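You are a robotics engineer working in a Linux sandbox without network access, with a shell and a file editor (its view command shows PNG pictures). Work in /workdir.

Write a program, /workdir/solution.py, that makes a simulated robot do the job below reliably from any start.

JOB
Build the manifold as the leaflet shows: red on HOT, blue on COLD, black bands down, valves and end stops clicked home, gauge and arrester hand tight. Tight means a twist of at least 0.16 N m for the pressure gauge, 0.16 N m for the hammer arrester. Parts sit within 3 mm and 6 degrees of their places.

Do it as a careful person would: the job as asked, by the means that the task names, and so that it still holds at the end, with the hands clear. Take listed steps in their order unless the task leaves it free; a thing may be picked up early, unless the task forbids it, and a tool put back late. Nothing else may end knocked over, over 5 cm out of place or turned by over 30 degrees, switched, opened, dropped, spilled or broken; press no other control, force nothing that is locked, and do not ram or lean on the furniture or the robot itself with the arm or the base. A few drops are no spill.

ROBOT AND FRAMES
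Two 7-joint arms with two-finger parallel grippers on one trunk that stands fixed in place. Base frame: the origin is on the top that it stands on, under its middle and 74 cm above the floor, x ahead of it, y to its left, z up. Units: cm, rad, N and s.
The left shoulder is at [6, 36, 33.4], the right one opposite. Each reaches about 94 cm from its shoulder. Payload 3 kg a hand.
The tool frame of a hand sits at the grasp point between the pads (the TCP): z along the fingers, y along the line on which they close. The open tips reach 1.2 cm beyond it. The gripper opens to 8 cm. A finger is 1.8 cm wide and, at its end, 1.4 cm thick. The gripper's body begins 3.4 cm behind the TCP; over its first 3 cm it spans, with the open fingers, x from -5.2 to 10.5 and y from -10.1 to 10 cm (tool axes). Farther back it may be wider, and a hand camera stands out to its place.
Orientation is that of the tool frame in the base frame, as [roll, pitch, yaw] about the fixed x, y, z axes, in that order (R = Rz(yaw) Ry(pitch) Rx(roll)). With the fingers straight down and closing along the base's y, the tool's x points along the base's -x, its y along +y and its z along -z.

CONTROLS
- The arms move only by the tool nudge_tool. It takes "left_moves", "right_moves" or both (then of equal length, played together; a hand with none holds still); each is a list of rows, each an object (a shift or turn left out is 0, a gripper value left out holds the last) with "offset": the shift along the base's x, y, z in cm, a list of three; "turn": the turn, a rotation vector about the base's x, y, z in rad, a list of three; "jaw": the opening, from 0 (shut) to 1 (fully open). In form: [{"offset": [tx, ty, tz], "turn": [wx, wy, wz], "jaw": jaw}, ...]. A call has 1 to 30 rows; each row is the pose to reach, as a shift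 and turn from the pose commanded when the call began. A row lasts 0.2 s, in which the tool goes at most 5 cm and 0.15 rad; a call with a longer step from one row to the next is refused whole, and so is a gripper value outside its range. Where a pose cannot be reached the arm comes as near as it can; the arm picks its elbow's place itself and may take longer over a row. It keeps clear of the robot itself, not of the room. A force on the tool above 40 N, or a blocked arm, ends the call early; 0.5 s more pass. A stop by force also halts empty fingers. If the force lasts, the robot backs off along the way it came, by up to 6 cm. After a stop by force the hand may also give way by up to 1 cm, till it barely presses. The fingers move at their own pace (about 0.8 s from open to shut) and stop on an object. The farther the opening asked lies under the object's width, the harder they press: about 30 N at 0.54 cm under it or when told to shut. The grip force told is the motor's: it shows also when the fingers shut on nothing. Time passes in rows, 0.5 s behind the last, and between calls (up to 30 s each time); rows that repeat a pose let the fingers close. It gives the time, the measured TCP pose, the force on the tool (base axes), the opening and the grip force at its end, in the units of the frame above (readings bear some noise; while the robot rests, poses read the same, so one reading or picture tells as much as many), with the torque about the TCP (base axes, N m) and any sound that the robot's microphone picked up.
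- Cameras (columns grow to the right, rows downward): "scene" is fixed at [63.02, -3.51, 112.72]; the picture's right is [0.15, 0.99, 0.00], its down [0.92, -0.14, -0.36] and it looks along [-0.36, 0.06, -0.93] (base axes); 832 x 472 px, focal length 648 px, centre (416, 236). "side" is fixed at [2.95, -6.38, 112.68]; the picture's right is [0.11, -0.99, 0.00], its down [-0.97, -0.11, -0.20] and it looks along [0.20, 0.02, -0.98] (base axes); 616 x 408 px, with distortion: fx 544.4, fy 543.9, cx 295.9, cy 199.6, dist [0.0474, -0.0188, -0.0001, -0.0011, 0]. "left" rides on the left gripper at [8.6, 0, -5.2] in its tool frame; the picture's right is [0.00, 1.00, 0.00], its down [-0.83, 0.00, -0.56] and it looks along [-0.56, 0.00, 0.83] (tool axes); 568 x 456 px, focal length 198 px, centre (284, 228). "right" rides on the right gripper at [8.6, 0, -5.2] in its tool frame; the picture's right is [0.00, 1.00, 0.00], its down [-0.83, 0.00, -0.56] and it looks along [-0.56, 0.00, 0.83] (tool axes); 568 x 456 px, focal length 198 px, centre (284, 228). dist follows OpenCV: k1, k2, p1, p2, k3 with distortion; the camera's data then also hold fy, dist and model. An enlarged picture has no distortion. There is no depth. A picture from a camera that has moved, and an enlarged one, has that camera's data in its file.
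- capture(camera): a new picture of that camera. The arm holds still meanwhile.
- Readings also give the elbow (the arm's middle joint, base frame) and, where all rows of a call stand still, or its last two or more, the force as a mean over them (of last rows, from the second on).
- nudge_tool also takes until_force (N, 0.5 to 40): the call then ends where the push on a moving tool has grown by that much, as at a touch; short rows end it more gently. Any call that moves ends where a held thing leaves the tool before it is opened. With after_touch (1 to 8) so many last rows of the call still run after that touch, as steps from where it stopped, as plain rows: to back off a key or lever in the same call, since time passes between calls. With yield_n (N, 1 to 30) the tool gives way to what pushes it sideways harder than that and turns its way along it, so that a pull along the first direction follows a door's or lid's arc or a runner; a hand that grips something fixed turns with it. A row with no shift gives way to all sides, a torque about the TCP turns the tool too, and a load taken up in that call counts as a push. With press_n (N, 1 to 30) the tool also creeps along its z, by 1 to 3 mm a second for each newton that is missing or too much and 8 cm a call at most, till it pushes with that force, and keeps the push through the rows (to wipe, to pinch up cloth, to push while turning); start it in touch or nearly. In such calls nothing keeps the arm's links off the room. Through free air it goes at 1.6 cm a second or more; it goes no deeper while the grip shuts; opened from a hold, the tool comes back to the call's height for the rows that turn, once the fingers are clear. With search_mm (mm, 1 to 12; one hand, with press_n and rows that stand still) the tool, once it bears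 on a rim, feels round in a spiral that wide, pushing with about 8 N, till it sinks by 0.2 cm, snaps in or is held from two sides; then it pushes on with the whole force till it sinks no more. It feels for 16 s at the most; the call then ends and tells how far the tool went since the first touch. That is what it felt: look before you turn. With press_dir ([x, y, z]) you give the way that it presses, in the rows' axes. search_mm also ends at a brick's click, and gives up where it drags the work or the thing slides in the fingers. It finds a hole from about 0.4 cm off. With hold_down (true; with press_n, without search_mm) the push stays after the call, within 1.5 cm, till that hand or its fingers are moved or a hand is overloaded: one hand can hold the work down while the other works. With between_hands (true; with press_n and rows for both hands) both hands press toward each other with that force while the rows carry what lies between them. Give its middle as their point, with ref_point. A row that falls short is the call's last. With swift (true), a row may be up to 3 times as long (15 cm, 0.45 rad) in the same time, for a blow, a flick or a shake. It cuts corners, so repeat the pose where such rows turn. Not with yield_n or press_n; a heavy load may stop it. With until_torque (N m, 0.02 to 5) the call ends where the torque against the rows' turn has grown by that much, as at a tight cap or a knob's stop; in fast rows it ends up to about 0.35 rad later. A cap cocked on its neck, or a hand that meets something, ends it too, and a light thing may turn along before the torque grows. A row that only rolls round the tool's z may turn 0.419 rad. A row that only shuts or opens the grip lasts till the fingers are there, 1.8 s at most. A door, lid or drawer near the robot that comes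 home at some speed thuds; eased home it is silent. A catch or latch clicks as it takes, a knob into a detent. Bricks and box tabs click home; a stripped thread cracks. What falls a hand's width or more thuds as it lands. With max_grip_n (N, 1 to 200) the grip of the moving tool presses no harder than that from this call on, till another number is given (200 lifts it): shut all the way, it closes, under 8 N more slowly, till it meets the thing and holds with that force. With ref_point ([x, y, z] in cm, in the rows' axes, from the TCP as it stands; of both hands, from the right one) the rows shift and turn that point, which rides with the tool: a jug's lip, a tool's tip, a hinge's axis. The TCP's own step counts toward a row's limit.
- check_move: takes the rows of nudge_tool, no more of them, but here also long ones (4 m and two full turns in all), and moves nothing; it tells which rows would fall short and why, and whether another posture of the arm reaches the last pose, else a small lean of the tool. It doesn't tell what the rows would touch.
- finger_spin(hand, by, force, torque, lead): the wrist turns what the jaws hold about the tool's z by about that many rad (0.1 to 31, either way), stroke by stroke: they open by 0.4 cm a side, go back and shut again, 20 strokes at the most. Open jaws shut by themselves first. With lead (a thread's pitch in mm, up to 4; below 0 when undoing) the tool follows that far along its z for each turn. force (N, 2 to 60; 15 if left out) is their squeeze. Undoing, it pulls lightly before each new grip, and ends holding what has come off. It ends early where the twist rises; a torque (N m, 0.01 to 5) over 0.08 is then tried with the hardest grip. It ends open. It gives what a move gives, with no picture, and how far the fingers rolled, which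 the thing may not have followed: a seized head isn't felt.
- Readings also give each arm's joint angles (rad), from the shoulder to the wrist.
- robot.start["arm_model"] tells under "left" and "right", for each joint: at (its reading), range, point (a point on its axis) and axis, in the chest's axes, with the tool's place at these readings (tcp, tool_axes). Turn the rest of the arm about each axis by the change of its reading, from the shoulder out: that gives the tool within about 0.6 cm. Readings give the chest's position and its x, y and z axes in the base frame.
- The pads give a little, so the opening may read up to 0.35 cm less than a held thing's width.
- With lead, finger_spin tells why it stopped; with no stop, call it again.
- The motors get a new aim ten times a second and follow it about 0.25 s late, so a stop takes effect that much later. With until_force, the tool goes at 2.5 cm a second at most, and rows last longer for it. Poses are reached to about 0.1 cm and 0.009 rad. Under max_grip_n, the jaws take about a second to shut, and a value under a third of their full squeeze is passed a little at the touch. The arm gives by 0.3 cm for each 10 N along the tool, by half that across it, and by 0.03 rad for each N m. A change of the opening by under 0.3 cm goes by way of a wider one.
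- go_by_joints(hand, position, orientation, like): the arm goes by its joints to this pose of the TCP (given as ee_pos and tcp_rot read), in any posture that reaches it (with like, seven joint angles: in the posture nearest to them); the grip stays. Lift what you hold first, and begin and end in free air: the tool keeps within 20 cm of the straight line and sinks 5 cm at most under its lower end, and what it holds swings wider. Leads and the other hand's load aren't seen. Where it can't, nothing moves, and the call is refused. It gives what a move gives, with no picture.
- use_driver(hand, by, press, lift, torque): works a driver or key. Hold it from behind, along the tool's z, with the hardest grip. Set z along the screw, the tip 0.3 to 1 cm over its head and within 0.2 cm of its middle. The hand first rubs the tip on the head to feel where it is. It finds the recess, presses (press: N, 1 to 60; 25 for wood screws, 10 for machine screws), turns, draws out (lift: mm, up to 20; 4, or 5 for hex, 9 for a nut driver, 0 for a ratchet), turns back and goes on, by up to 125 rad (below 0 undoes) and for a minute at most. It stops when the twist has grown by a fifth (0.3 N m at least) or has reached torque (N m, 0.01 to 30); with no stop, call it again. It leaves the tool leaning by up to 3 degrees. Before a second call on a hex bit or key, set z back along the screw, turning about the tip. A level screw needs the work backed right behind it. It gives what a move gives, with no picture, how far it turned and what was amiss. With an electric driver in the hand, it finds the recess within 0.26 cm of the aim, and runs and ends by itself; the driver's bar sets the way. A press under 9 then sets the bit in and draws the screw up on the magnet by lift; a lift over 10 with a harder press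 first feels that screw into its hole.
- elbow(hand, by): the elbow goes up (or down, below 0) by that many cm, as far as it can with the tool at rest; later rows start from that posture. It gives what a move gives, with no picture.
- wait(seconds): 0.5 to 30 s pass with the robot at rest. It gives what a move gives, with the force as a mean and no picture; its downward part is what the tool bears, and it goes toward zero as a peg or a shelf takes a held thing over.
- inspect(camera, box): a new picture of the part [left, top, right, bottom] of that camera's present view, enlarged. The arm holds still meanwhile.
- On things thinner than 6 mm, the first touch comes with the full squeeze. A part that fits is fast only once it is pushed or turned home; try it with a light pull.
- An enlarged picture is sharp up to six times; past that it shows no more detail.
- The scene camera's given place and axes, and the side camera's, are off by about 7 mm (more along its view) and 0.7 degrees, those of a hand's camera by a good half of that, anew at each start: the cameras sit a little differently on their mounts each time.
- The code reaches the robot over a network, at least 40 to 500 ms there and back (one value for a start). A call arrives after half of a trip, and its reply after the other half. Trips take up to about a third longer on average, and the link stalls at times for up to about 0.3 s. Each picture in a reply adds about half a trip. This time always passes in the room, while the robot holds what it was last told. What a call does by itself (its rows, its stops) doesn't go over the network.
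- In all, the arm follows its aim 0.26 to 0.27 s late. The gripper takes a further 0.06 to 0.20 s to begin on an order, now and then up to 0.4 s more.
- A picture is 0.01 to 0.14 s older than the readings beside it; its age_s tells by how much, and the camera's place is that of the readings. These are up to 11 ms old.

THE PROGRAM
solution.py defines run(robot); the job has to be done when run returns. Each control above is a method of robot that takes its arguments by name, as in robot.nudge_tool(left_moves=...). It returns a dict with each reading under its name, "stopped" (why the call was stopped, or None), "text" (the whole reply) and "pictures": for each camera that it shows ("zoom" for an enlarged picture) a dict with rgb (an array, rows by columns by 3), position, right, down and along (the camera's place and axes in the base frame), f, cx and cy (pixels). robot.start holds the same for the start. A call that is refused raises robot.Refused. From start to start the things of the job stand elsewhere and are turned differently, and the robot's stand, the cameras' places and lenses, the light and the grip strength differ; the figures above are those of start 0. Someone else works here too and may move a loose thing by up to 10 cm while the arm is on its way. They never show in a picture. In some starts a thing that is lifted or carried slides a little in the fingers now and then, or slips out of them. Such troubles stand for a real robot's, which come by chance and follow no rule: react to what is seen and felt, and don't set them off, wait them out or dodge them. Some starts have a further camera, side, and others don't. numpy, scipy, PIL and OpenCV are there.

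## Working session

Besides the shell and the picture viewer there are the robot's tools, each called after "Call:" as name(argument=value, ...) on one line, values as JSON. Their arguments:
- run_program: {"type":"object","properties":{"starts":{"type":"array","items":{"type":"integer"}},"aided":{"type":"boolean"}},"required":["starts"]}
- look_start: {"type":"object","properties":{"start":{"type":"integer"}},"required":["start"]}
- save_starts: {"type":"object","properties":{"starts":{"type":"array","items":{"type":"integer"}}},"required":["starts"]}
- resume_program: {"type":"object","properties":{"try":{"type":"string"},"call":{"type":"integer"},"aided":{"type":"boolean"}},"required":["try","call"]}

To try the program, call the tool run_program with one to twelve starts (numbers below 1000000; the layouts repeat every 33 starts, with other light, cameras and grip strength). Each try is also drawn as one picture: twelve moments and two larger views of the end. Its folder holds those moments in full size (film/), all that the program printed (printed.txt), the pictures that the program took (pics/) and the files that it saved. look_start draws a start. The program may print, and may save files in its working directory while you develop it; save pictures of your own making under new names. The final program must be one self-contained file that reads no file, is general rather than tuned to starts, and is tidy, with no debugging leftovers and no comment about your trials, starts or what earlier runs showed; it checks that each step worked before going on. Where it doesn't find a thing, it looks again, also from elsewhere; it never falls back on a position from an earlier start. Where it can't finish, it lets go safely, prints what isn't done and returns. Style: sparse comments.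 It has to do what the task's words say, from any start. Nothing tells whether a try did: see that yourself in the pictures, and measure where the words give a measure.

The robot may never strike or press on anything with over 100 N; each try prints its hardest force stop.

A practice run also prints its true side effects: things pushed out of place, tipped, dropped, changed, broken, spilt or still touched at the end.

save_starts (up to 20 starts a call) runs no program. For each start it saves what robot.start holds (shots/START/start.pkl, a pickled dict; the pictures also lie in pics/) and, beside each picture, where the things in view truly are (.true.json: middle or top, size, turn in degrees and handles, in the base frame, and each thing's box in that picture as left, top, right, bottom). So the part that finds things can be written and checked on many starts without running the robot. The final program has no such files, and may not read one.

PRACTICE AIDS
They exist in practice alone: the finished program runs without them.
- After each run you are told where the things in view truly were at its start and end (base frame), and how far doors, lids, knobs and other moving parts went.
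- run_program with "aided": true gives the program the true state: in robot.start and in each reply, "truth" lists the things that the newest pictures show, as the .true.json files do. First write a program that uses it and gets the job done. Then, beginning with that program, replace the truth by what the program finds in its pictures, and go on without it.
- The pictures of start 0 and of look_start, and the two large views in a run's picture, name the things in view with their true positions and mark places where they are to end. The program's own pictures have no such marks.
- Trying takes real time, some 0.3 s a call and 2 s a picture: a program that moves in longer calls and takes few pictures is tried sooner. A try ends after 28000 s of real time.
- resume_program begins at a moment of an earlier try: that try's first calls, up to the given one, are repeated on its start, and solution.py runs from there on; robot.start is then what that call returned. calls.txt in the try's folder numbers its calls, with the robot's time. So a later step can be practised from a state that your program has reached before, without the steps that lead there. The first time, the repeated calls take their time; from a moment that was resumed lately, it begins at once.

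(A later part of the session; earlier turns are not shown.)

Call:
run_program(starts=[332,340,341,346,354,355,356,357,359,360,361,362], aided=true)

```text
start 332: the program ran to its end; ended at 2235 s after 1378 calls; force stops 0; side effects: none; picture: runs/051_start332/film.png
truly, at the start (base frame, cm): red riser pipe middle [50.0, -34.5, 4.8], turned -90.0 degrees; blue riser pipe middle [50.0, -27.5, 4.8], turned -90.0 degrees; blue riser pipe middle [50.0, -20.5, 4.8], turned -90.0 degrees; red riser pipe middle [42.5, -34.5, 4.8], turned -90.0 degrees; blue riser pipe middle [42.5, -27.5, 4.8], turned -90.0 degrees; red riser pipe middle [42.5, -20.5, 4.8], turned -90.0 degrees; red stop valve middle [27.1, 40.2, 3.9], turned -124.0 degrees; blue stop valve middle [28.5, 32.0, 3.9], turned -90.0 degrees; blue stop valve middle [28.5, 25.0, 3.9], turned -90.0 degrees; red stop valve middle [35.7, 40.7, 3.9], turned -156.0 degrees; blue stop valve middle [36.0, 32.0, 3.9], turned -90.0 degrees; red stop valve middle [36.0, 25.0, 3.9], turned -90.0 degrees; push-fit end stop middle [27.5, -20.5, 2.2], turned -90.0 degrees; push-fit end stop middle [31.6, -27.9, 2.2], turned -84.0 degrees; push-fit end stop middle [24.2, -33.6, 2.2], turned 24.0 degrees; push-fit end stop middle [36.9, -16.9, 2.2], turned 152.0 degrees
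truly, at the end (base frame, cm): red riser pipe middle [42.1, 5.6, 15.8], turned -41.0 degrees; blue riser pipe middle [32.7, -8.5, 15.9], turned -55.0 degrees; blue riser pipe middle [32.5, 5.5, 15.8], turned -53.0 degrees; red riser pipe middle [42.2, -8.6, 15.8], turned -61.0 degrees; blue riser pipe middle [32.6, -1.3, 15.8], turned -46.0 degrees; red riser pipe middle [42.2, -1.5, 15.8], turned -73.0 degrees; red stop valve middle [41.6, -1.4, 10.7], turned -89.0 degrees; blue stop valve middle [32.0, -1.4, 10.8], turned -91.0 degrees; blue stop valve middle [32.1, -8.5, 10.8], turned -89.0 degrees; red stop valve middle [41.7, -8.4, 10.7], turned -92.0 degrees; blue stop valve middle [32.0, 5.5, 10.7], turned -91.0 degrees; red stop valve middle [41.6, 5.6, 10.7], turned -89.0 degrees; push-fit end stop middle [32.5, 5.4, 19.2], turned -31.0 degrees; push-fit end stop middle [42.2, -8.6, 19.1], turned -85.0 degrees; push-fit end stop middle [32.7, -8.5, 19.2], turned 149.0 degrees; push-fit end stop middle [32.6, -1.3, 19.2], turned 176.0 degrees
valve 2 on HOT: test topple of the valve
valve 2 on HOT: the valve is not as it seemed
valve 3 on HOT: the valve is not as it seemed
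valve 2 on COLD: test topple of the valve
valve 3 on COLD: the valve slipped out of the fingers
end stop 3 on HOT: the end stop slipped out of the fingers
end stop 2 on COLD: test topple of the end stop
The manifold is built.

start 340: the program ran to its end; ended at 1344 s after 842 calls; force stops 0; side effects: none; picture: runs/051_start340/film.png
truly, at the start (base frame, cm): red riser pipe middle [45.0, -34.5, 4.8], turned -90.0 degrees; blue riser pipe middle [45.0, -27.5, 4.8], turned -90.0 degrees; blue riser pipe middle [45.0, -20.5, 4.8], turned -90.0 degrees; red riser pipe middle [37.5, -34.5, 4.8], turned -90.0 degrees; blue riser pipe middle [37.5, -27.5, 4.8], turned -90.0 degrees; red riser pipe middle [37.5, -20.5, 4.8], turned -90.0 degrees; red stop valve middle [23.5, 39.0, 3.9], turned -90.0 degrees; blue stop valve middle [23.5, 32.0, 3.9], turned -90.0 degrees; blue stop valve middle [23.5, 25.0, 3.9], turned -90.0 degrees; red stop valve middle [33.6, 39.9, 3.9], turned 30.0 degrees; blue stop valve middle [31.0, 32.0, 3.9], turned -90.0 degrees; red stop valve middle [29.9, 24.1, 3.9], turned -87.0 degrees; push-fit end stop middle [11.8, -14.3, 1.3], turned 84.0 degrees; push-fit end stop middle [17.6, -23.5, 2.2], turned 120.0 degrees; push-fit end stop middle [22.5, -40.9, 2.2], turned 71.0 degrees; push-fit end stop middle [30.5, -17.7, 2.2], turned -173.0 degrees
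truly, at the end (base frame, cm): red riser pipe middle [45.0, -34.5, 4.8], turned -90.0 degrees; blue riser pipe middle [45.0, -27.5, 4.8], turned -90.0 degrees; blue riser pipe middle [45.0, -20.5, 4.8], turned -90.0 degrees; red riser pipe middle [37.5, -34.5, 4.8], turned -90.0 degrees; blue riser pipe middle [37.5, -27.5, 4.8], turned -90.0 degrees; red riser pipe middle [37.5, -20.5, 4.8], turned -90.0 degrees; red stop valve middle [36.8, -1.4, 10.8], turned -91.0 degrees; blue stop valve middle [23.5, 32.0, 3.9], turned -90.0 degrees; blue stop valve middle [23.5, 25.0, 3.9], turned -90.0 degrees; red stop valve middle [36.7, 5.6, 10.7], turned -91.0 degrees; blue stop valve middle [31.0, 32.0, 3.9], turned -90.0 degrees; red stop valve middle [57.7, 35.6, 1.4], turned 171.0 degrees; push-fit end stop middle [11.8, -14.3, 1.3], turned 84.0 degrees; push-fit end stop middle [17.6, -23.5, 2.2], turned 120.0 degrees; push-fit end stop middle [22.5, -40.9, 2.2], turned 71.0 degrees; push-fit end stop middle [30.5, -17.7, 2.2], turned -173.0 degrees
valve 2 on HOT: test topple of the valve
valve 3 on HOT: the valve slipped out of the fingers
Stopped: too much went wrong with the valve 3 on HOT
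Not done: valve 3 on HOT, valve 1 on COLD, valve 2 on COLD, valve 3 on COLD, riser 1 on HOT, riser 2 on HOT, riser 3 on HOT, riser 1 on COLD, riser 2 on COLD, riser 3 on COLD, end stop 1 on HOT, end s

start 341: the program ran to its end; ended at 1841 s after 1192 calls; force stops 0; side effects: none; picture: runs/051_start341/film.png
truly, at the start (base frame, cm): red riser pipe middle [45.0, -34.5, 4.8], turned -90.0 degrees; blue riser pipe middle [45.0, -27.5, 4.8], turned -90.0 degrees; blue riser pipe middle [45.0, -20.5, 4.8], turned -90.0 degrees; red riser pipe middle [37.5, -34.5, 4.8], turned -90.0 degrees; blue riser pipe middle [37.5, -27.5, 4.8], turned -90.0 degrees; red riser pipe middle [37.5, -20.5, 4.8], turned -90.0 degrees; red stop valve middle [23.5, 39.0, 3.9], turned -90.0 degrees; blue stop valve middle [23.5, 32.0, 3.9], turned -90.0 degrees; blue stop valve middle [23.5, 25.0, 3.9], turned -90.0 degrees; red stop valve middle [31.0, 39.0, 3.9], turned -90.0 degrees; blue stop valve middle [31.0, 32.0, 3.9], turned -90.0 degrees; red stop valve middle [34.7, 25.9, 3.9], turned 143.0 degrees; push-fit end stop middle [18.9, -21.5, 2.2], turned 10.0 degrees; push-fit end stop middle [23.5, -28.4, 2.2], turned -179.0 degrees; push-fit end stop middle [17.8, -40.0, 2.2], turned -90.0 degrees; push-fit end stop middle [41.0, -22.0, 2.2], turned 1.0 degrees
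truly, at the end (base frame, cm): red riser pipe middle [37.3, -1.5, 15.7], turned -46.0 degrees; blue riser pipe middle [27.6, -1.4, 15.7], turned -41.0 degrees; blue riser pipe middle [27.6, 5.5, 15.8], turned -57.0 degrees; red riser pipe middle [37.4, -8.4, 15.8], turned -50.0 degrees; blue riser pipe middle [27.7, -8.3, 15.9], turned -57.0 degrees; red riser pipe middle [37.3, 5.5, 15.8], turned -62.0 degrees; red stop valve middle [36.8, -1.4, 10.7], turned -90.0 degrees; blue stop valve middle [27.2, -1.5, 10.7], turned -89.0 degrees; blue stop valve middle [27.2, -8.4, 10.8], turned -88.0 degrees; red stop valve middle [36.7, 5.5, 10.7], turned -86.0 degrees; blue stop valve middle [27.1, 5.5, 10.7], turned -90.0 degrees; red stop valve middle [36.8, -8.4, 10.7], turned -91.0 degrees; push-fit end stop middle [27.6, 5.4, 19.2], turned 39.0 degrees; push-fit end stop middle [37.4, -8.4, 19.1], turned -71.0 degrees; push-fit end stop middle [27.6, -1.4, 19.1], turned -137.0 degrees; push-fit end stop middle [27.7, -8.3, 19.2], turned 99.0 degrees
valve 2 on HOT: test topple of the valve
valve 2 on COLD: test topple of the valve
end stop 1 on HOT: the end stop slipped out of the fingers
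end stop 2 on COLD: test topple of the end stop
The manifold is built.

start 346: the program ran to its end; ended at 2269 s after 1485 calls; force stops 0; side effects: none; picture: runs/051_start346/film.png
truly, at the start (base frame, cm): red riser pipe middle [50.0, -39.5, 4.8], turned -90.0 degrees; blue riser pipe middle [50.0, -32.5, 4.8], turned -90.0 degrees; blue riser pipe middle [50.0, -25.5, 4.8], turned -90.0 degrees; red riser pipe middle [42.5, -39.5, 4.8], turned -90.0 degrees; blue riser pipe middle [42.5, -32.5, 4.8], turned -90.0 degrees; red riser pipe middle [42.5, -25.5, 4.8], turned -90.0 degrees; red stop valve middle [28.5, 34.0, 3.9], turned -90.0 degrees; blue stop valve middle [28.5, 27.0, 3.9], turned -90.0 degrees; blue stop valve middle [28.5, 20.0, 3.9], turned -90.0 degrees; red stop valve middle [38.6, 34.5, 3.9], turned 159.0 degrees; blue stop valve middle [36.0, 27.0, 3.9], turned -90.0 degrees; red stop valve middle [36.0, 20.0, 3.9], turned -90.0 degrees; push-fit end stop middle [27.5, -25.5, 2.2], turned -90.0 degrees; push-fit end stop middle [27.5, -32.5, 2.2], turned -90.0 degrees; push-fit end stop middle [22.3, -35.9, 2.2], turned -70.0 degrees; push-fit end stop middle [38.2, -25.8, 2.2], turned -90.0 degrees
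truly, at the end (base frame, cm): red riser pipe middle [42.4, -13.3, 15.9], turned -52.0 degrees; blue riser pipe middle [32.8, -6.4, 15.8], turned -46.0 degrees; blue riser pipe middle [32.7, 0.6, 15.8], turned -51.0 degrees; red riser pipe middle [42.4, -6.2, 15.8], turned -47.0 degrees; blue riser pipe middle [32.8, -13.5, 15.8], turned -57.0 degrees; red riser pipe middle [42.4, 0.6, 15.8], turned -62.0 degrees; red stop valve middle [41.8, -6.3, 10.7], turned -88.0 degrees; blue stop valve middle [32.2, -6.4, 10.7], turned -90.0 degrees; blue stop valve middle [32.3, -13.4, 10.7], turned -91.0 degrees; red stop valve middle [41.9, -13.3, 10.8], turned -90.0 degrees; blue stop valve middle [32.2, 0.6, 10.7], turned -90.0 degrees; red stop valve middle [41.8, 0.7, 10.7], turned -88.0 degrees; push-fit end stop middle [32.7, 0.5, 19.1], turned -15.0 degrees; push-fit end stop middle [42.4, -13.3, 19.2], turned -91.0 degrees; push-fit end stop middle [32.8, -13.5, 19.1], turned -101.0 degrees; push-fit end stop middle [32.8, -6.4, 19.2], turned -32.0 degrees
valve 2 on HOT: test topple of the valve
valve 3 on HOT: the valve is not where it was
valve 2 on COLD: test topple of the valve
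valve 3 on COLD: the hand did not get to the valve
end stop 2 on HOT: test topple of the end stop
end stop 3 on HOT: the end stop slipped out of the fingers
end stop 1 on COLD: the end stop is not where it was
end stop 2 on COLD: test topple of the end stop
end stop 3 on COLD: the hand did not get to the end stop
The manifold is built.

start 354: the program ran to its end; ended at 1887 s after 1060 calls; force stops 1, the hardest at 40 N; side effects: none; picture: runs/051_start354/film.png
truly, at the start (base frame, cm): red riser pipe middle [45.0, -34.5, 4.8], turned -90.0 degrees; blue riser pipe middle [45.0, -27.5, 4.8], turned -90.0 degrees; blue riser pipe middle [45.0, -20.5, 4.8], turned -90.0 degrees; red riser pipe middle [37.5, -34.5, 4.8], turned -90.0 degrees; blue riser pipe middle [37.5, -27.5, 4.8], turned -90.0 degrees; red riser pipe middle [37.5, -20.5, 4.8], turned -90.0 degrees; red stop valve middle [23.5, 39.0, 3.9], turned -90.0 degrees; blue stop valve middle [23.5, 32.0, 3.9], turned -90.0 degrees; blue stop valve middle [23.5, 25.0, 3.9], turned -90.0 degrees; red stop valve middle [31.0, 39.0, 3.9], turned -90.0 degrees; blue stop valve middle [31.0, 32.0, 3.9], turned -90.0 degrees; red stop valve middle [31.7, 26.6, 3.9], turned 107.0 degrees; push-fit end stop middle [21.2, -22.3, 2.2], turned 83.0 degrees; push-fit end stop middle [14.2, -22.9, 1.2], turned -91.0 degrees; push-fit end stop middle [25.5, -39.6, 2.2], turned 24.0 degrees; push-fit end stop middle [30.7, -21.4, 2.2], turned -141.0 degrees
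truly, at the end (base frame, cm): red riser pipe middle [45.0, -34.5, 4.8], turned -90.0 degrees; blue riser pipe middle [45.0, -27.5, 4.8], turned -90.0 degrees; blue riser pipe middle [45.0, -20.5, 4.8], turned -90.0 degrees; red riser pipe middle [37.5, -34.5, 4.8], turned -90.0 degrees; blue riser pipe middle [37.5, -27.5, 4.8], turned -90.0 degrees; red riser pipe middle [37.5, -20.5, 4.8], turned -90.0 degrees; red stop valve middle [36.8, -1.3, 10.7], turned -91.0 degrees; blue stop valve middle [23.5, 32.0, 3.9], turned -90.0 degrees; blue stop valve middle [23.5, 25.0, 3.9], turned -90.0 degrees; red stop valve middle [36.8, 5.6, 10.7], turned -89.0 degrees; blue stop valve middle [31.0, 32.0, 3.9], turned -90.0 degrees; red stop valve middle [59.1, 36.1, 1.4], turned -110.0 degrees; push-fit end stop middle [21.2, -22.3, 2.2], turned 83.0 degrees; push-fit end stop middle [59.0, -32.2, 1.2], turned -106.0 degrees; push-fit end stop middle [25.5, -39.6, 2.2], turned 24.0 degrees; push-fit end stop middle [30.7, -21.4, 2.2], turned -141.0 degrees
gauge on COLD: the fingers missed the gauge
gauge on COLD: the gauge is not where it was
gauge on COLD: the gauge is not where it was
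valve 2 on HOT: test topple of the valve
valve 2 on HOT: the valve slipped out of the fingers
valve 3 on HOT: the valve is not where it was
Stopped: too much went wrong with the valve 3 on HOT
Not done: valve 3 on HOT, valve 1 on COLD, valve 2 on COLD, valve 3 on COLD, riser 1 on HOT, riser 2 on HOT, riser 3 on HOT, riser 1 on COLD, riser 2 on COLD, riser 3 on COLD, end stop 1 on HOT, end s

start 355: the program ran to its end; ended at 2225 s after 1498 calls; force stops 0; side effects: none; picture: runs/051_start355/film.png
truly, at the start (base frame, cm): red riser pipe middle [50.0, -34.5, 4.8], turned -90.0 degrees; blue riser pipe middle [50.0, -27.5, 4.8], turned -90.0 degrees; blue riser pipe middle [50.0, -20.5, 4.8], turned -90.0 degrees; red riser pipe middle [42.5, -34.5, 4.8], turned -90.0 degrees; blue riser pipe middle [42.5, -27.5, 4.8], turned -90.0 degrees; red riser pipe middle [42.5, -20.5, 4.8], turned -90.0 degrees; red stop valve middle [28.5, 39.0, 3.9], turned -90.0 degrees; blue stop valve middle [28.5, 32.0, 3.9], turned -90.0 degrees; blue stop valve middle [28.5, 25.0, 3.9], turned -90.0 degrees; red stop valve middle [36.0, 39.0, 3.9], turned -90.0 degrees; blue stop valve middle [36.0, 32.0, 3.9], turned -90.0 degrees; red stop valve middle [36.0, 25.0, 3.9], turned -90.0 degrees; push-fit end stop middle [29.9, -22.4, 2.2], turned -127.0 degrees; push-fit end stop middle [22.6, -26.7, 2.2], turned 68.0 degrees; push-fit end stop middle [24.6, -43.2, 1.3], turned 8.0 degrees; push-fit end stop middle [37.3, -19.3, 2.2], turned 87.0 degrees
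truly, at the end (base frame, cm): red riser pipe middle [42.6, 5.4, 15.8], turned -41.0 degrees; blue riser pipe middle [33.0, 5.2, 15.8], turned -44.0 degrees; blue riser pipe middle [33.4, -8.8, 15.8], turned -66.0 degrees; red riser pipe middle [42.9, -8.6, 15.7], turned -60.0 degrees; blue riser pipe middle [33.2, -1.9, 15.8], turned -56.0 degrees; red riser pipe middle [42.8, -1.6, 15.8], turned -71.0 degrees; red stop valve middle [42.2, -1.6, 10.8], turned -89.0 degrees; blue stop valve middle [32.6, -1.9, 10.7], turned -88.0 degrees; blue stop valve middle [32.8, -8.9, 10.7], turned -89.0 degrees; red stop valve middle [42.4, -8.6, 10.7], turned -88.0 degrees; blue stop valve middle [32.4, 5.2, 10.7], turned -90.0 degrees; red stop valve middle [42.0, 5.4, 10.7], turned -88.0 degrees; push-fit end stop middle [42.6, 5.4, 19.2], turned -103.0 degrees; push-fit end stop middle [33.1, 5.2, 19.1], turned 128.0 degrees; push-fit end stop middle [33.3, -1.8, 19.2], turned 143.0 degrees; push-fit end stop middle [33.4, -8.8, 19.1], turned 157.0 degrees
valve 2 on HOT: test topple of the valve
valve 3 on HOT: the hand did not get to the valve
valve 2 on COLD: test topple of the valve
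valve 3 on COLD: the hand did not get to the valve
end stop 2 on COLD: test topple of the end stop
The manifold is built.

start 356: the program ran to its end; ended at 2075 s after 1413 calls; force stops 0; side effects: none; picture: runs/051_start356/film.png
truly, at the start (base frame, cm): red riser pipe middle [50.0, -34.5, 4.8], turned -90.0 degrees; blue riser pipe middle [50.0, -27.5, 4.8], turned -90.0 degrees; blue riser pipe middle [50.0, -20.5, 4.8], turned -90.0 degrees; red riser pipe middle [42.5, -34.5, 4.8], turned -90.0 degrees; blue riser pipe middle [42.5, -27.5, 4.8], turned -90.0 degrees; red riser pipe middle [42.5, -20.5, 4.8], turned -90.0 degrees; red stop valve middle [28.5, 39.0, 3.9], turned -90.0 degrees; blue stop valve middle [33.9, 40.4, 3.9], turned 150.0 degrees; blue stop valve middle [28.5, 25.0, 3.9], turned -90.0 degrees; red stop valve middle [41.6, 36.3, 3.9], turned -58.0 degrees; blue stop valve middle [36.0, 32.0, 3.9], turned -90.0 degrees; red stop valve middle [39.6, 24.5, 3.9], turned 139.0 degrees; push-fit end stop middle [19.2, -18.9, 1.3], turned -1.0 degrees; push-fit end stop middle [25.2, -27.9, 2.2], turned 5.0 degrees; push-fit end stop middle [22.6, -34.4, 2.2], turned -21.0 degrees; push-fit end stop middle [37.1, -18.4, 2.2], turned -92.0 degrees
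truly, at the end (base frame, cm): red riser pipe middle [42.3, 5.5, 15.7], turned -43.0 degrees; blue riser pipe middle [32.6, 5.5, 15.7], turned -41.0 degrees; blue riser pipe middle [32.7, -8.5, 15.8], turned -62.0 degrees; red riser pipe middle [42.3, -8.4, 15.8], turned -51.0 degrees; blue riser pipe middle [32.6, -1.4, 15.9], turned -52.0 degrees; red riser pipe middle [42.3, -1.4, 15.8], turned -73.0 degrees; red stop valve middle [41.8, -1.4, 10.7], turned -89.0 degrees; blue stop valve middle [32.2, -1.4, 10.8], turned -90.0 degrees; blue stop valve middle [32.2, -8.4, 10.7], turned -91.0 degrees; red stop valve middle [41.8, 5.6, 10.7], turned -89.0 degrees; blue stop valve middle [32.2, 5.6, 10.7], turned -90.0 degrees; red stop valve middle [41.8, -8.4, 10.7], turned -88.0 degrees; push-fit end stop middle [32.7, -8.5, 19.1], turned 92.0 degrees; push-fit end stop middle [32.6, 5.5, 19.1], turned 39.0 degrees; push-fit end stop middle [32.7, -1.4, 19.2], turned -78.0 degrees; push-fit end stop middle [42.3, -8.4, 19.1], turned -118.0 degrees
valve 2 on HOT: test topple of the valve
valve 3 on HOT: the valve is not where it was
valve 2 on COLD: test topple of the valve
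valve 3 on COLD: the valve is not where it was
The manifold is built.

start 357: the program ran to its end; ended at 2576 s after 1668 calls; force stops 0; side effects: none; picture: runs/051_start357/film.png
truly, at the start (base frame, cm): red riser pipe middle [50.0, -34.5, 4.8], turned -90.0 degrees; blue riser pipe middle [50.0, -27.5, 4.8], turned -90.0 degrees; blue riser pipe middle [50.0, -20.5, 4.8], turned -90.0 degrees; red riser pipe middle [42.5, -34.5, 4.8], turned -90.0 degrees; blue riser pipe middle [42.5, -27.5, 4.8], turned -90.0 degrees; red riser pipe middle [42.5, -20.5, 4.8], turned -90.0 degrees; red stop valve middle [28.5, 39.0, 3.9], turned -90.0 degrees; blue stop valve middle [28.5, 32.0, 3.9], turned -90.0 degrees; blue stop valve middle [28.5, 25.0, 3.9], turned -90.0 degrees; red stop valve middle [40.0, 38.8, 3.9], turned -31.0 degrees; blue stop valve middle [35.9, 30.8, 3.9], turned -158.0 degrees; red stop valve middle [37.8, 24.3, 3.9], turned -176.0 degrees; push-fit end stop middle [21.8, -14.8, 2.2], turned 157.0 degrees; push-fit end stop middle [24.6, -26.4, 2.2], turned 27.0 degrees; push-fit end stop middle [21.7, -37.3, 2.2], turned 147.0 degrees; push-fit end stop middle [36.0, -17.1, 2.2], turned 169.0 degrees
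truly, at the end (base frame, cm): red riser pipe middle [42.3, -8.5, 15.8], turned -57.0 degrees; blue riser pipe middle [32.8, -1.4, 15.7], turned -45.0 degrees; blue riser pipe middle [32.8, 5.5, 15.8], turned -56.0 degrees; red riser pipe middle [42.3, 5.6, 15.9], turned -42.0 degrees; blue riser pipe middle [32.7, -8.4, 15.9], turned -61.0 degrees; red riser pipe middle [42.4, -1.4, 15.8], turned -73.0 degrees; red stop valve middle [41.8, -1.5, 10.7], turned -87.0 degrees; blue stop valve middle [32.2, -1.4, 10.7], turned -91.0 degrees; blue stop valve middle [32.2, -8.4, 10.8], turned -91.0 degrees; red stop valve middle [41.8, -8.4, 10.7], turned -89.0 degrees; blue stop valve middle [32.2, 5.6, 10.7], turned -92.0 degrees; red stop valve middle [41.8, 5.6, 10.8], turned -90.0 degrees; push-fit end stop middle [32.8, 5.5, 19.1], turned -154.0 degrees; push-fit end stop middle [32.7, -8.5, 19.2], turned 30.0 degrees; push-fit end stop middle [32.7, -1.4, 19.1], turned -20.0 degrees; push-fit end stop middle [42.3, -8.5, 19.1], turned 177.0 degrees
valve 2 on HOT: test topple of the valve
valve 2 on HOT: the valve slipped out of the fingers
valve 3 on HOT: the valve is not where it was
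valve 3 on HOT: the hand did not get to the valve
valve 2 on COLD: test topple of the valve
valve 3 on COLD: the valve is not where it was
end stop 2 on HOT: test topple of the end stop
end stop 2 on COLD: test topple of the end stop
The manifold is built.

start 359: the program ran to its end; ended at 1250 s after 676 calls; force stops 0; side effects: none; picture: runs/051_start359/film.png
truly, at the start (base frame, cm): red riser pipe middle [45.0, -34.5, 4.8], turned -90.0 degrees; blue riser pipe middle [45.0, -27.5, 4.8], turned -90.0 degrees; blue riser pipe middle [45.0, -20.5, 4.8], turned -90.0 degrees; red riser pipe middle [37.5, -34.5, 4.8], turned -90.0 degrees; blue riser pipe middle [37.5, -27.5, 4.8], turned -90.0 degrees; red riser pipe middle [37.5, -20.5, 4.8], turned -90.0 degrees; red stop valve middle [23.5, 39.0, 3.9], turned -90.0 degrees; blue stop valve middle [23.5, 32.0, 3.9], turned -90.0 degrees; blue stop valve middle [23.5, 25.0, 3.9], turned -90.0 degrees; red stop valve middle [32.6, 40.0, 3.9], turned 162.0 degrees; blue stop valve middle [30.3, 32.0, 3.9], turned -19.0 degrees; red stop valve middle [31.0, 25.0, 3.9], turned -90.0 degrees; push-fit end stop middle [21.4, -19.5, 2.2], turned -33.0 degrees; push-fit end stop middle [19.9, -28.0, 2.2], turned -35.0 degrees; push-fit end stop middle [19.4, -38.6, 2.2], turned 112.0 degrees; push-fit end stop middle [33.5, -20.1, 2.2], turned 92.0 degrees
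truly, at the end (base frame, cm): red riser pipe middle [45.0, -34.5, 4.8], turned -90.0 degrees; blue riser pipe middle [45.0, -27.5, 4.8], turned -90.0 degrees; blue riser pipe middle [45.0, -20.5, 4.8], turned -90.0 degrees; red riser pipe middle [37.5, -34.5, 4.8], turned -90.0 degrees; blue riser pipe middle [37.5, -27.5, 4.8], turned -90.0 degrees; red riser pipe middle [37.5, -20.5, 4.8], turned -90.0 degrees; red stop valve middle [36.7, -1.4, 10.8], turned -91.0 degrees; blue stop valve middle [23.5, 32.0, 3.9], turned -90.0 degrees; blue stop valve middle [23.5, 25.0, 3.9], turned -90.0 degrees; red stop valve middle [21.2, 42.8, 2.8], turned -6.0 degrees; blue stop valve middle [30.3, 32.0, 3.9], turned -19.0 degrees; red stop valve middle [36.7, 5.6, 10.7], turned -92.0 degrees; push-fit end stop middle [21.4, -19.5, 2.2], turned -33.0 degrees; push-fit end stop middle [19.9, -28.0, 2.2], turned -35.0 degrees; push-fit end stop middle [19.4, -38.6, 2.2], turned 112.0 degrees; push-fit end stop middle [33.5, -20.1, 2.2], turned 92.0 degrees
valve 2 on HOT: test topple of the valve
valve 2 on HOT: the valve is not as it seemed
valve 2 on HOT: the hand did not get to the valve
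valve 3 on HOT: the valve is not where it was
Stopped: no valve is in sight and in reach
Not done: valve 3 on HOT, valve 1 on COLD, valve 2 on COLD, valve 3 on COLD, riser 1 on HOT, riser 2 on HOT, riser 3 on HOT, riser 1 on COLD, riser 2 on COLD, riser 3 on COLD, end stop 1 on HOT, end s

start 360: the program ran to its end; ended at 1948 s after 1291 calls; force stops 1, the hardest at 40 N; side effects: none; picture: runs/051_start360/film.png
truly, at the start (base frame, cm): red riser pipe middle [45.0, -34.5, 4.8], turned -90.0 degrees; blue riser pipe middle [45.0, -27.5, 4.8], turned -90.0 degrees; blue riser pipe middle [45.0, -20.5, 4.8], turned -90.0 degrees; red riser pipe middle [37.5, -34.5, 4.8], turned -90.0 degrees; blue riser pipe middle [37.5, -27.5, 4.8], turned -90.0 degrees; red riser pipe middle [37.5, -20.5, 4.8], turned -90.0 degrees; red stop valve middle [23.5, 39.0, 3.9], turned -90.0 degrees; blue stop valve middle [22.4, 34.1, 3.9], turned -78.0 degrees; blue stop valve middle [23.2, 21.7, 3.9], turned -114.0 degrees; red stop valve middle [31.0, 39.0, 3.9], turned -90.0 degrees; blue stop valve middle [31.0, 32.0, 3.9], turned -90.0 degrees; red stop valve middle [31.0, 25.0, 3.9], turned -90.0 degrees; push-fit end stop middle [19.6, -21.4, 2.2], turned 38.0 degrees; push-fit end stop middle [19.4, -26.7, 2.2], turned 127.0 degrees; push-fit end stop middle [23.8, -39.8, 2.2], turned -78.0 degrees; push-fit end stop middle [28.3, -18.1, 2.2], turned -141.0 degrees
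truly, at the end (base frame, cm): red riser pipe middle [37.3, 5.6, 15.7], turned -36.0 degrees; blue riser pipe middle [27.7, -1.4, 15.8], turned -47.0 degrees; blue riser pipe middle [27.6, 5.5, 15.8], turned -47.0 degrees; red riser pipe middle [37.2, -8.4, 15.8], turned -47.0 degrees; blue riser pipe middle [27.7, -8.5, 15.8], turned -57.0 degrees; red riser pipe middle [37.2, -1.3, 15.8], turned -67.0 degrees; red stop valve middle [36.7, -8.4, 10.7], turned -90.0 degrees; blue stop valve middle [27.1, -1.4, 10.7], turned -91.0 degrees; blue stop valve middle [27.2, -8.4, 10.7], turned -89.0 degrees; red stop valve middle [36.7, -1.4, 10.7], turned -91.0 degrees; blue stop valve middle [27.1, 5.6, 10.7], turned -90.0 degrees; red stop valve middle [36.7, 5.6, 10.7], turned -89.0 degrees; push-fit end stop middle [19.6, -21.4, 2.2], turned 38.0 degrees; push-fit end stop middle [19.4, -26.7, 2.2], turned 127.0 degrees; push-fit end stop middle [23.8, -39.8, 2.2], turned -78.0 degrees; push-fit end stop middle [28.3, -18.1, 2.2], turned -141.0 degrees
valve 2 on HOT: test topple of the valve
valve 2 on COLD: test topple of the valve
end stop 2 on HOT: test topple of the end stop
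end stop 2 on HOT: the right arm fell short
end stop 2 on HOT: the right arm fell short
end stop 2 on HOT: the right arm fell short
end stop 2 on HOT: the right arm fell short
end stop 2 on HOT: the right arm fell short
end stop 2 on HOT: the right arm fell short
end stop 2 on HOT: the right arm fell short
end stop 2 on HOT: the right arm fell short
end stop 2 on HOT: the right arm fell short
end stop 2 on HOT: the right arm fell short
end stop 2 on HOT: the right arm fell short
end stop 2 on HOT: the right arm fell short
end stop 2 on HOT: the right arm fell short
Stopped: too much went wrong with the end stop 2 on HOT
the right arm fell short
Not done: end stop 2 on HOT, end stop 3 on HOT, end stop 1 on COLD, end stop 2 on COLD, end stop 3 on COLD

start 361: the program ran to its end; ended at 2128 s after 1395 calls; force stops 0; side effects: none; picture: runs/051_start361/film.png
truly, at the start (base frame, cm): red riser pipe middle [45.0, -34.5, 4.8], turned -90.0 degrees; blue riser pipe middle [45.0, -27.5, 4.8], turned -90.0 degrees; blue riser pipe middle [45.0, -20.5, 4.8], turned -90.0 degrees; red riser pipe middle [37.5, -34.5, 4.8], turned -90.0 degrees; blue riser pipe middle [37.5, -27.5, 4.8], turned -90.0 degrees; red riser pipe middle [37.5, -20.5, 4.8], turned -90.0 degrees; red stop valve middle [22.1, 38.3, 3.9], turned -118.0 degrees; blue stop valve middle [23.5, 32.0, 3.9], turned -90.0 degrees; blue stop valve middle [23.5, 25.0, 3.9], turned -90.0 degrees; red stop valve middle [31.0, 39.0, 3.9], turned -90.0 degrees; blue stop valve middle [31.0, 32.0, 3.9], turned -90.0 degrees; red stop valve middle [31.0, 25.0, 3.9], turned -90.0 degrees; push-fit end stop middle [19.0, -22.2, 2.2], turned -9.0 degrees; push-fit end stop middle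 [9.8, -17.0, 1.3], turned 122.0 degrees; push-fit end stop middle [17.7, -40.4, 2.2], turned -119.0 degrees; push-fit end stop middle [32.7, -18.0, 2.2], turned 179.0 degrees
truly, at the end (base frame, cm): red riser pipe middle [37.3, 5.6, 15.8], turned -36.0 degrees; blue riser pipe middle [27.7, -1.4, 15.8], turned -41.0 degrees; blue riser pipe middle [27.7, 5.5, 15.8], turned -47.0 degrees; red riser pipe middle [37.3, -8.4, 15.8], turned -47.0 degrees; blue riser pipe middle [27.7, -8.5, 15.8], turned -57.0 degrees; red riser pipe middle [37.3, -1.4, 15.7], turned -67.0 degrees; red stop valve middle [36.7, -1.4, 10.7], turned -89.0 degrees; blue stop valve middle [27.1, -1.4, 10.7], turned -88.0 degrees; blue stop valve middle [27.2, -8.5, 10.7], turned -88.0 degrees; red stop valve middle [36.8, -8.4, 10.7], turned -90.0 degrees; blue stop valve middle [27.1, 5.5, 10.7], turned -89.0 degrees; red stop valve middle [36.7, 5.6, 10.7], turned -93.0 degrees; push-fit end stop middle [27.7, -8.5, 19.1], turned -150.0 degrees; push-fit end stop middle [27.7, 5.5, 19.1], turned 142.0 degrees; push-fit end stop middle [27.6, -1.3, 19.1], turned -166.0 degrees; push-fit end stop middle [37.3, -8.4, 19.1], turned 162.0 degrees
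valve 2 on HOT: test topple of the valve
valve 3 on HOT: the valve is not where it was
valve 2 on COLD: test topple of the valve
end stop 2 on COLD: test topple of the end stop
The manifold is built.

start 362: the program ran to its end; ended at 1587 s after 1023 calls; force stops 1, the hardest at 40 N; side effects: none; picture: runs/051_start362/film.png
truly, at the start (base frame, cm): red riser pipe middle [45.0, -34.5, 4.8], turned -90.0 degrees; blue riser pipe middle [45.0, -27.5, 4.8], turned -90.0 degrees; blue riser pipe middle [45.0, -20.5, 4.8], turned -90.0 degrees; red riser pipe middle [37.5, -34.5, 4.8], turned -90.0 degrees; blue riser pipe middle [37.5, -27.5, 4.8], turned -90.0 degrees; red riser pipe middle [37.5, -20.5, 4.8], turned -90.0 degrees; red stop valve middle [23.5, 39.0, 3.9], turned -90.0 degrees; blue stop valve middle [25.0, 31.8, 3.9], turned -40.0 degrees; blue stop valve middle [23.5, 25.0, 3.9], turned -90.0 degrees; red stop valve middle [31.0, 39.0, 3.9], turned -90.0 degrees; blue stop valve middle [31.0, 32.0, 3.9], turned -90.0 degrees; red stop valve middle [31.0, 25.0, 3.9], turned -90.0 degrees; push-fit end stop middle [18.5, -17.9, 2.2], turned -25.0 degrees; push-fit end stop middle [24.8, -29.9, 2.2], turned 87.0 degrees; push-fit end stop middle [27.0, -38.0, 2.2], turned 92.0 degrees; push-fit end stop middle [30.6, -21.8, 2.2], turned 80.0 degrees
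truly, at the end (base frame, cm): red riser pipe middle [37.3, 5.6, 15.7], turned -36.0 degrees; blue riser pipe middle [27.6, -1.5, 15.8], turned -41.0 degrees; blue riser pipe middle [27.7, 5.7, 15.8], turned -47.0 degrees; red riser pipe middle [37.4, -8.4, 15.8], turned -46.0 degrees; blue riser pipe middle [27.7, -8.5, 15.8], turned -61.0 degrees; red riser pipe middle [37.3, -1.4, 15.8], turned -68.0 degrees; red stop valve middle [36.8, -8.4, 10.7], turned -92.0 degrees; blue stop valve middle [27.1, -1.4, 10.7], turned -88.0 degrees; blue stop valve middle [27.2, -8.4, 10.7], turned -90.0 degrees; red stop valve middle [36.7, -1.4, 10.7], turned -89.0 degrees; blue stop valve middle [27.1, 5.6, 10.7], turned -90.0 degrees; red stop valve middle [36.7, 5.6, 10.7], turned -92.0 degrees; push-fit end stop middle [18.5, -17.9, 2.2], turned -25.0 degrees; push-fit end stop middle [24.8, -29.9, 2.2], turned 87.0 degrees; push-fit end stop middle [27.0, -38.0, 2.2], turned 92.0 degrees; push-fit end stop middle [37.3, 5.6, 19.1], turned 99.0 degrees
valve 2 on HOT: test topple of the valve
valve 2 on COLD: test topple of the valve
end stop 2 on HOT: test topple of the end stop
end stop 2 on HOT: the right arm fell short
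end stop 2 on HOT: the right arm fell short
end stop 2 on HOT: the right arm fell short
end stop 2 on HOT: the right arm fell short
end stop 2 on HOT: the right arm fell short
end stop 2 on HOT: the right arm fell short
end stop 2 on HOT: the right arm fell short
end stop 2 on HOT: the right arm fell short
end stop 2 on HOT: the right arm fell short
end stop 2 on HOT: the right arm fell short
end stop 2 on HOT: the right arm fell short
end stop 2 on HOT: the right arm fell short
end stop 2 on HOT: the right arm fell short
Stopped: too much went wrong with the end stop 2 on HOT
the right arm fell short
Not done: end stop 2 on HOT, end stop 3 on HOT, end stop 1 on COLD, end stop 2 on COLD, end stop 3 on COLD
```

```bash
cd /workdir; ls; cp -r src src_051; wc -l src/*
```

```text
alltrue.py
dev
mk.sh
pics
runs
sh.py
shots
solution.py
src
src_033
src_037
src_041
src_042
src_045
src_047
src_048
start0
tools_sheet.py
v
   67 src/a_head.py
  128 src/b_view.py
  415 src/c_parts.py
  138 src/d_board.py
  291 src/e_arm.py
  233 src/f_plan.py
  637 src/g_job.py
 1909 total
```

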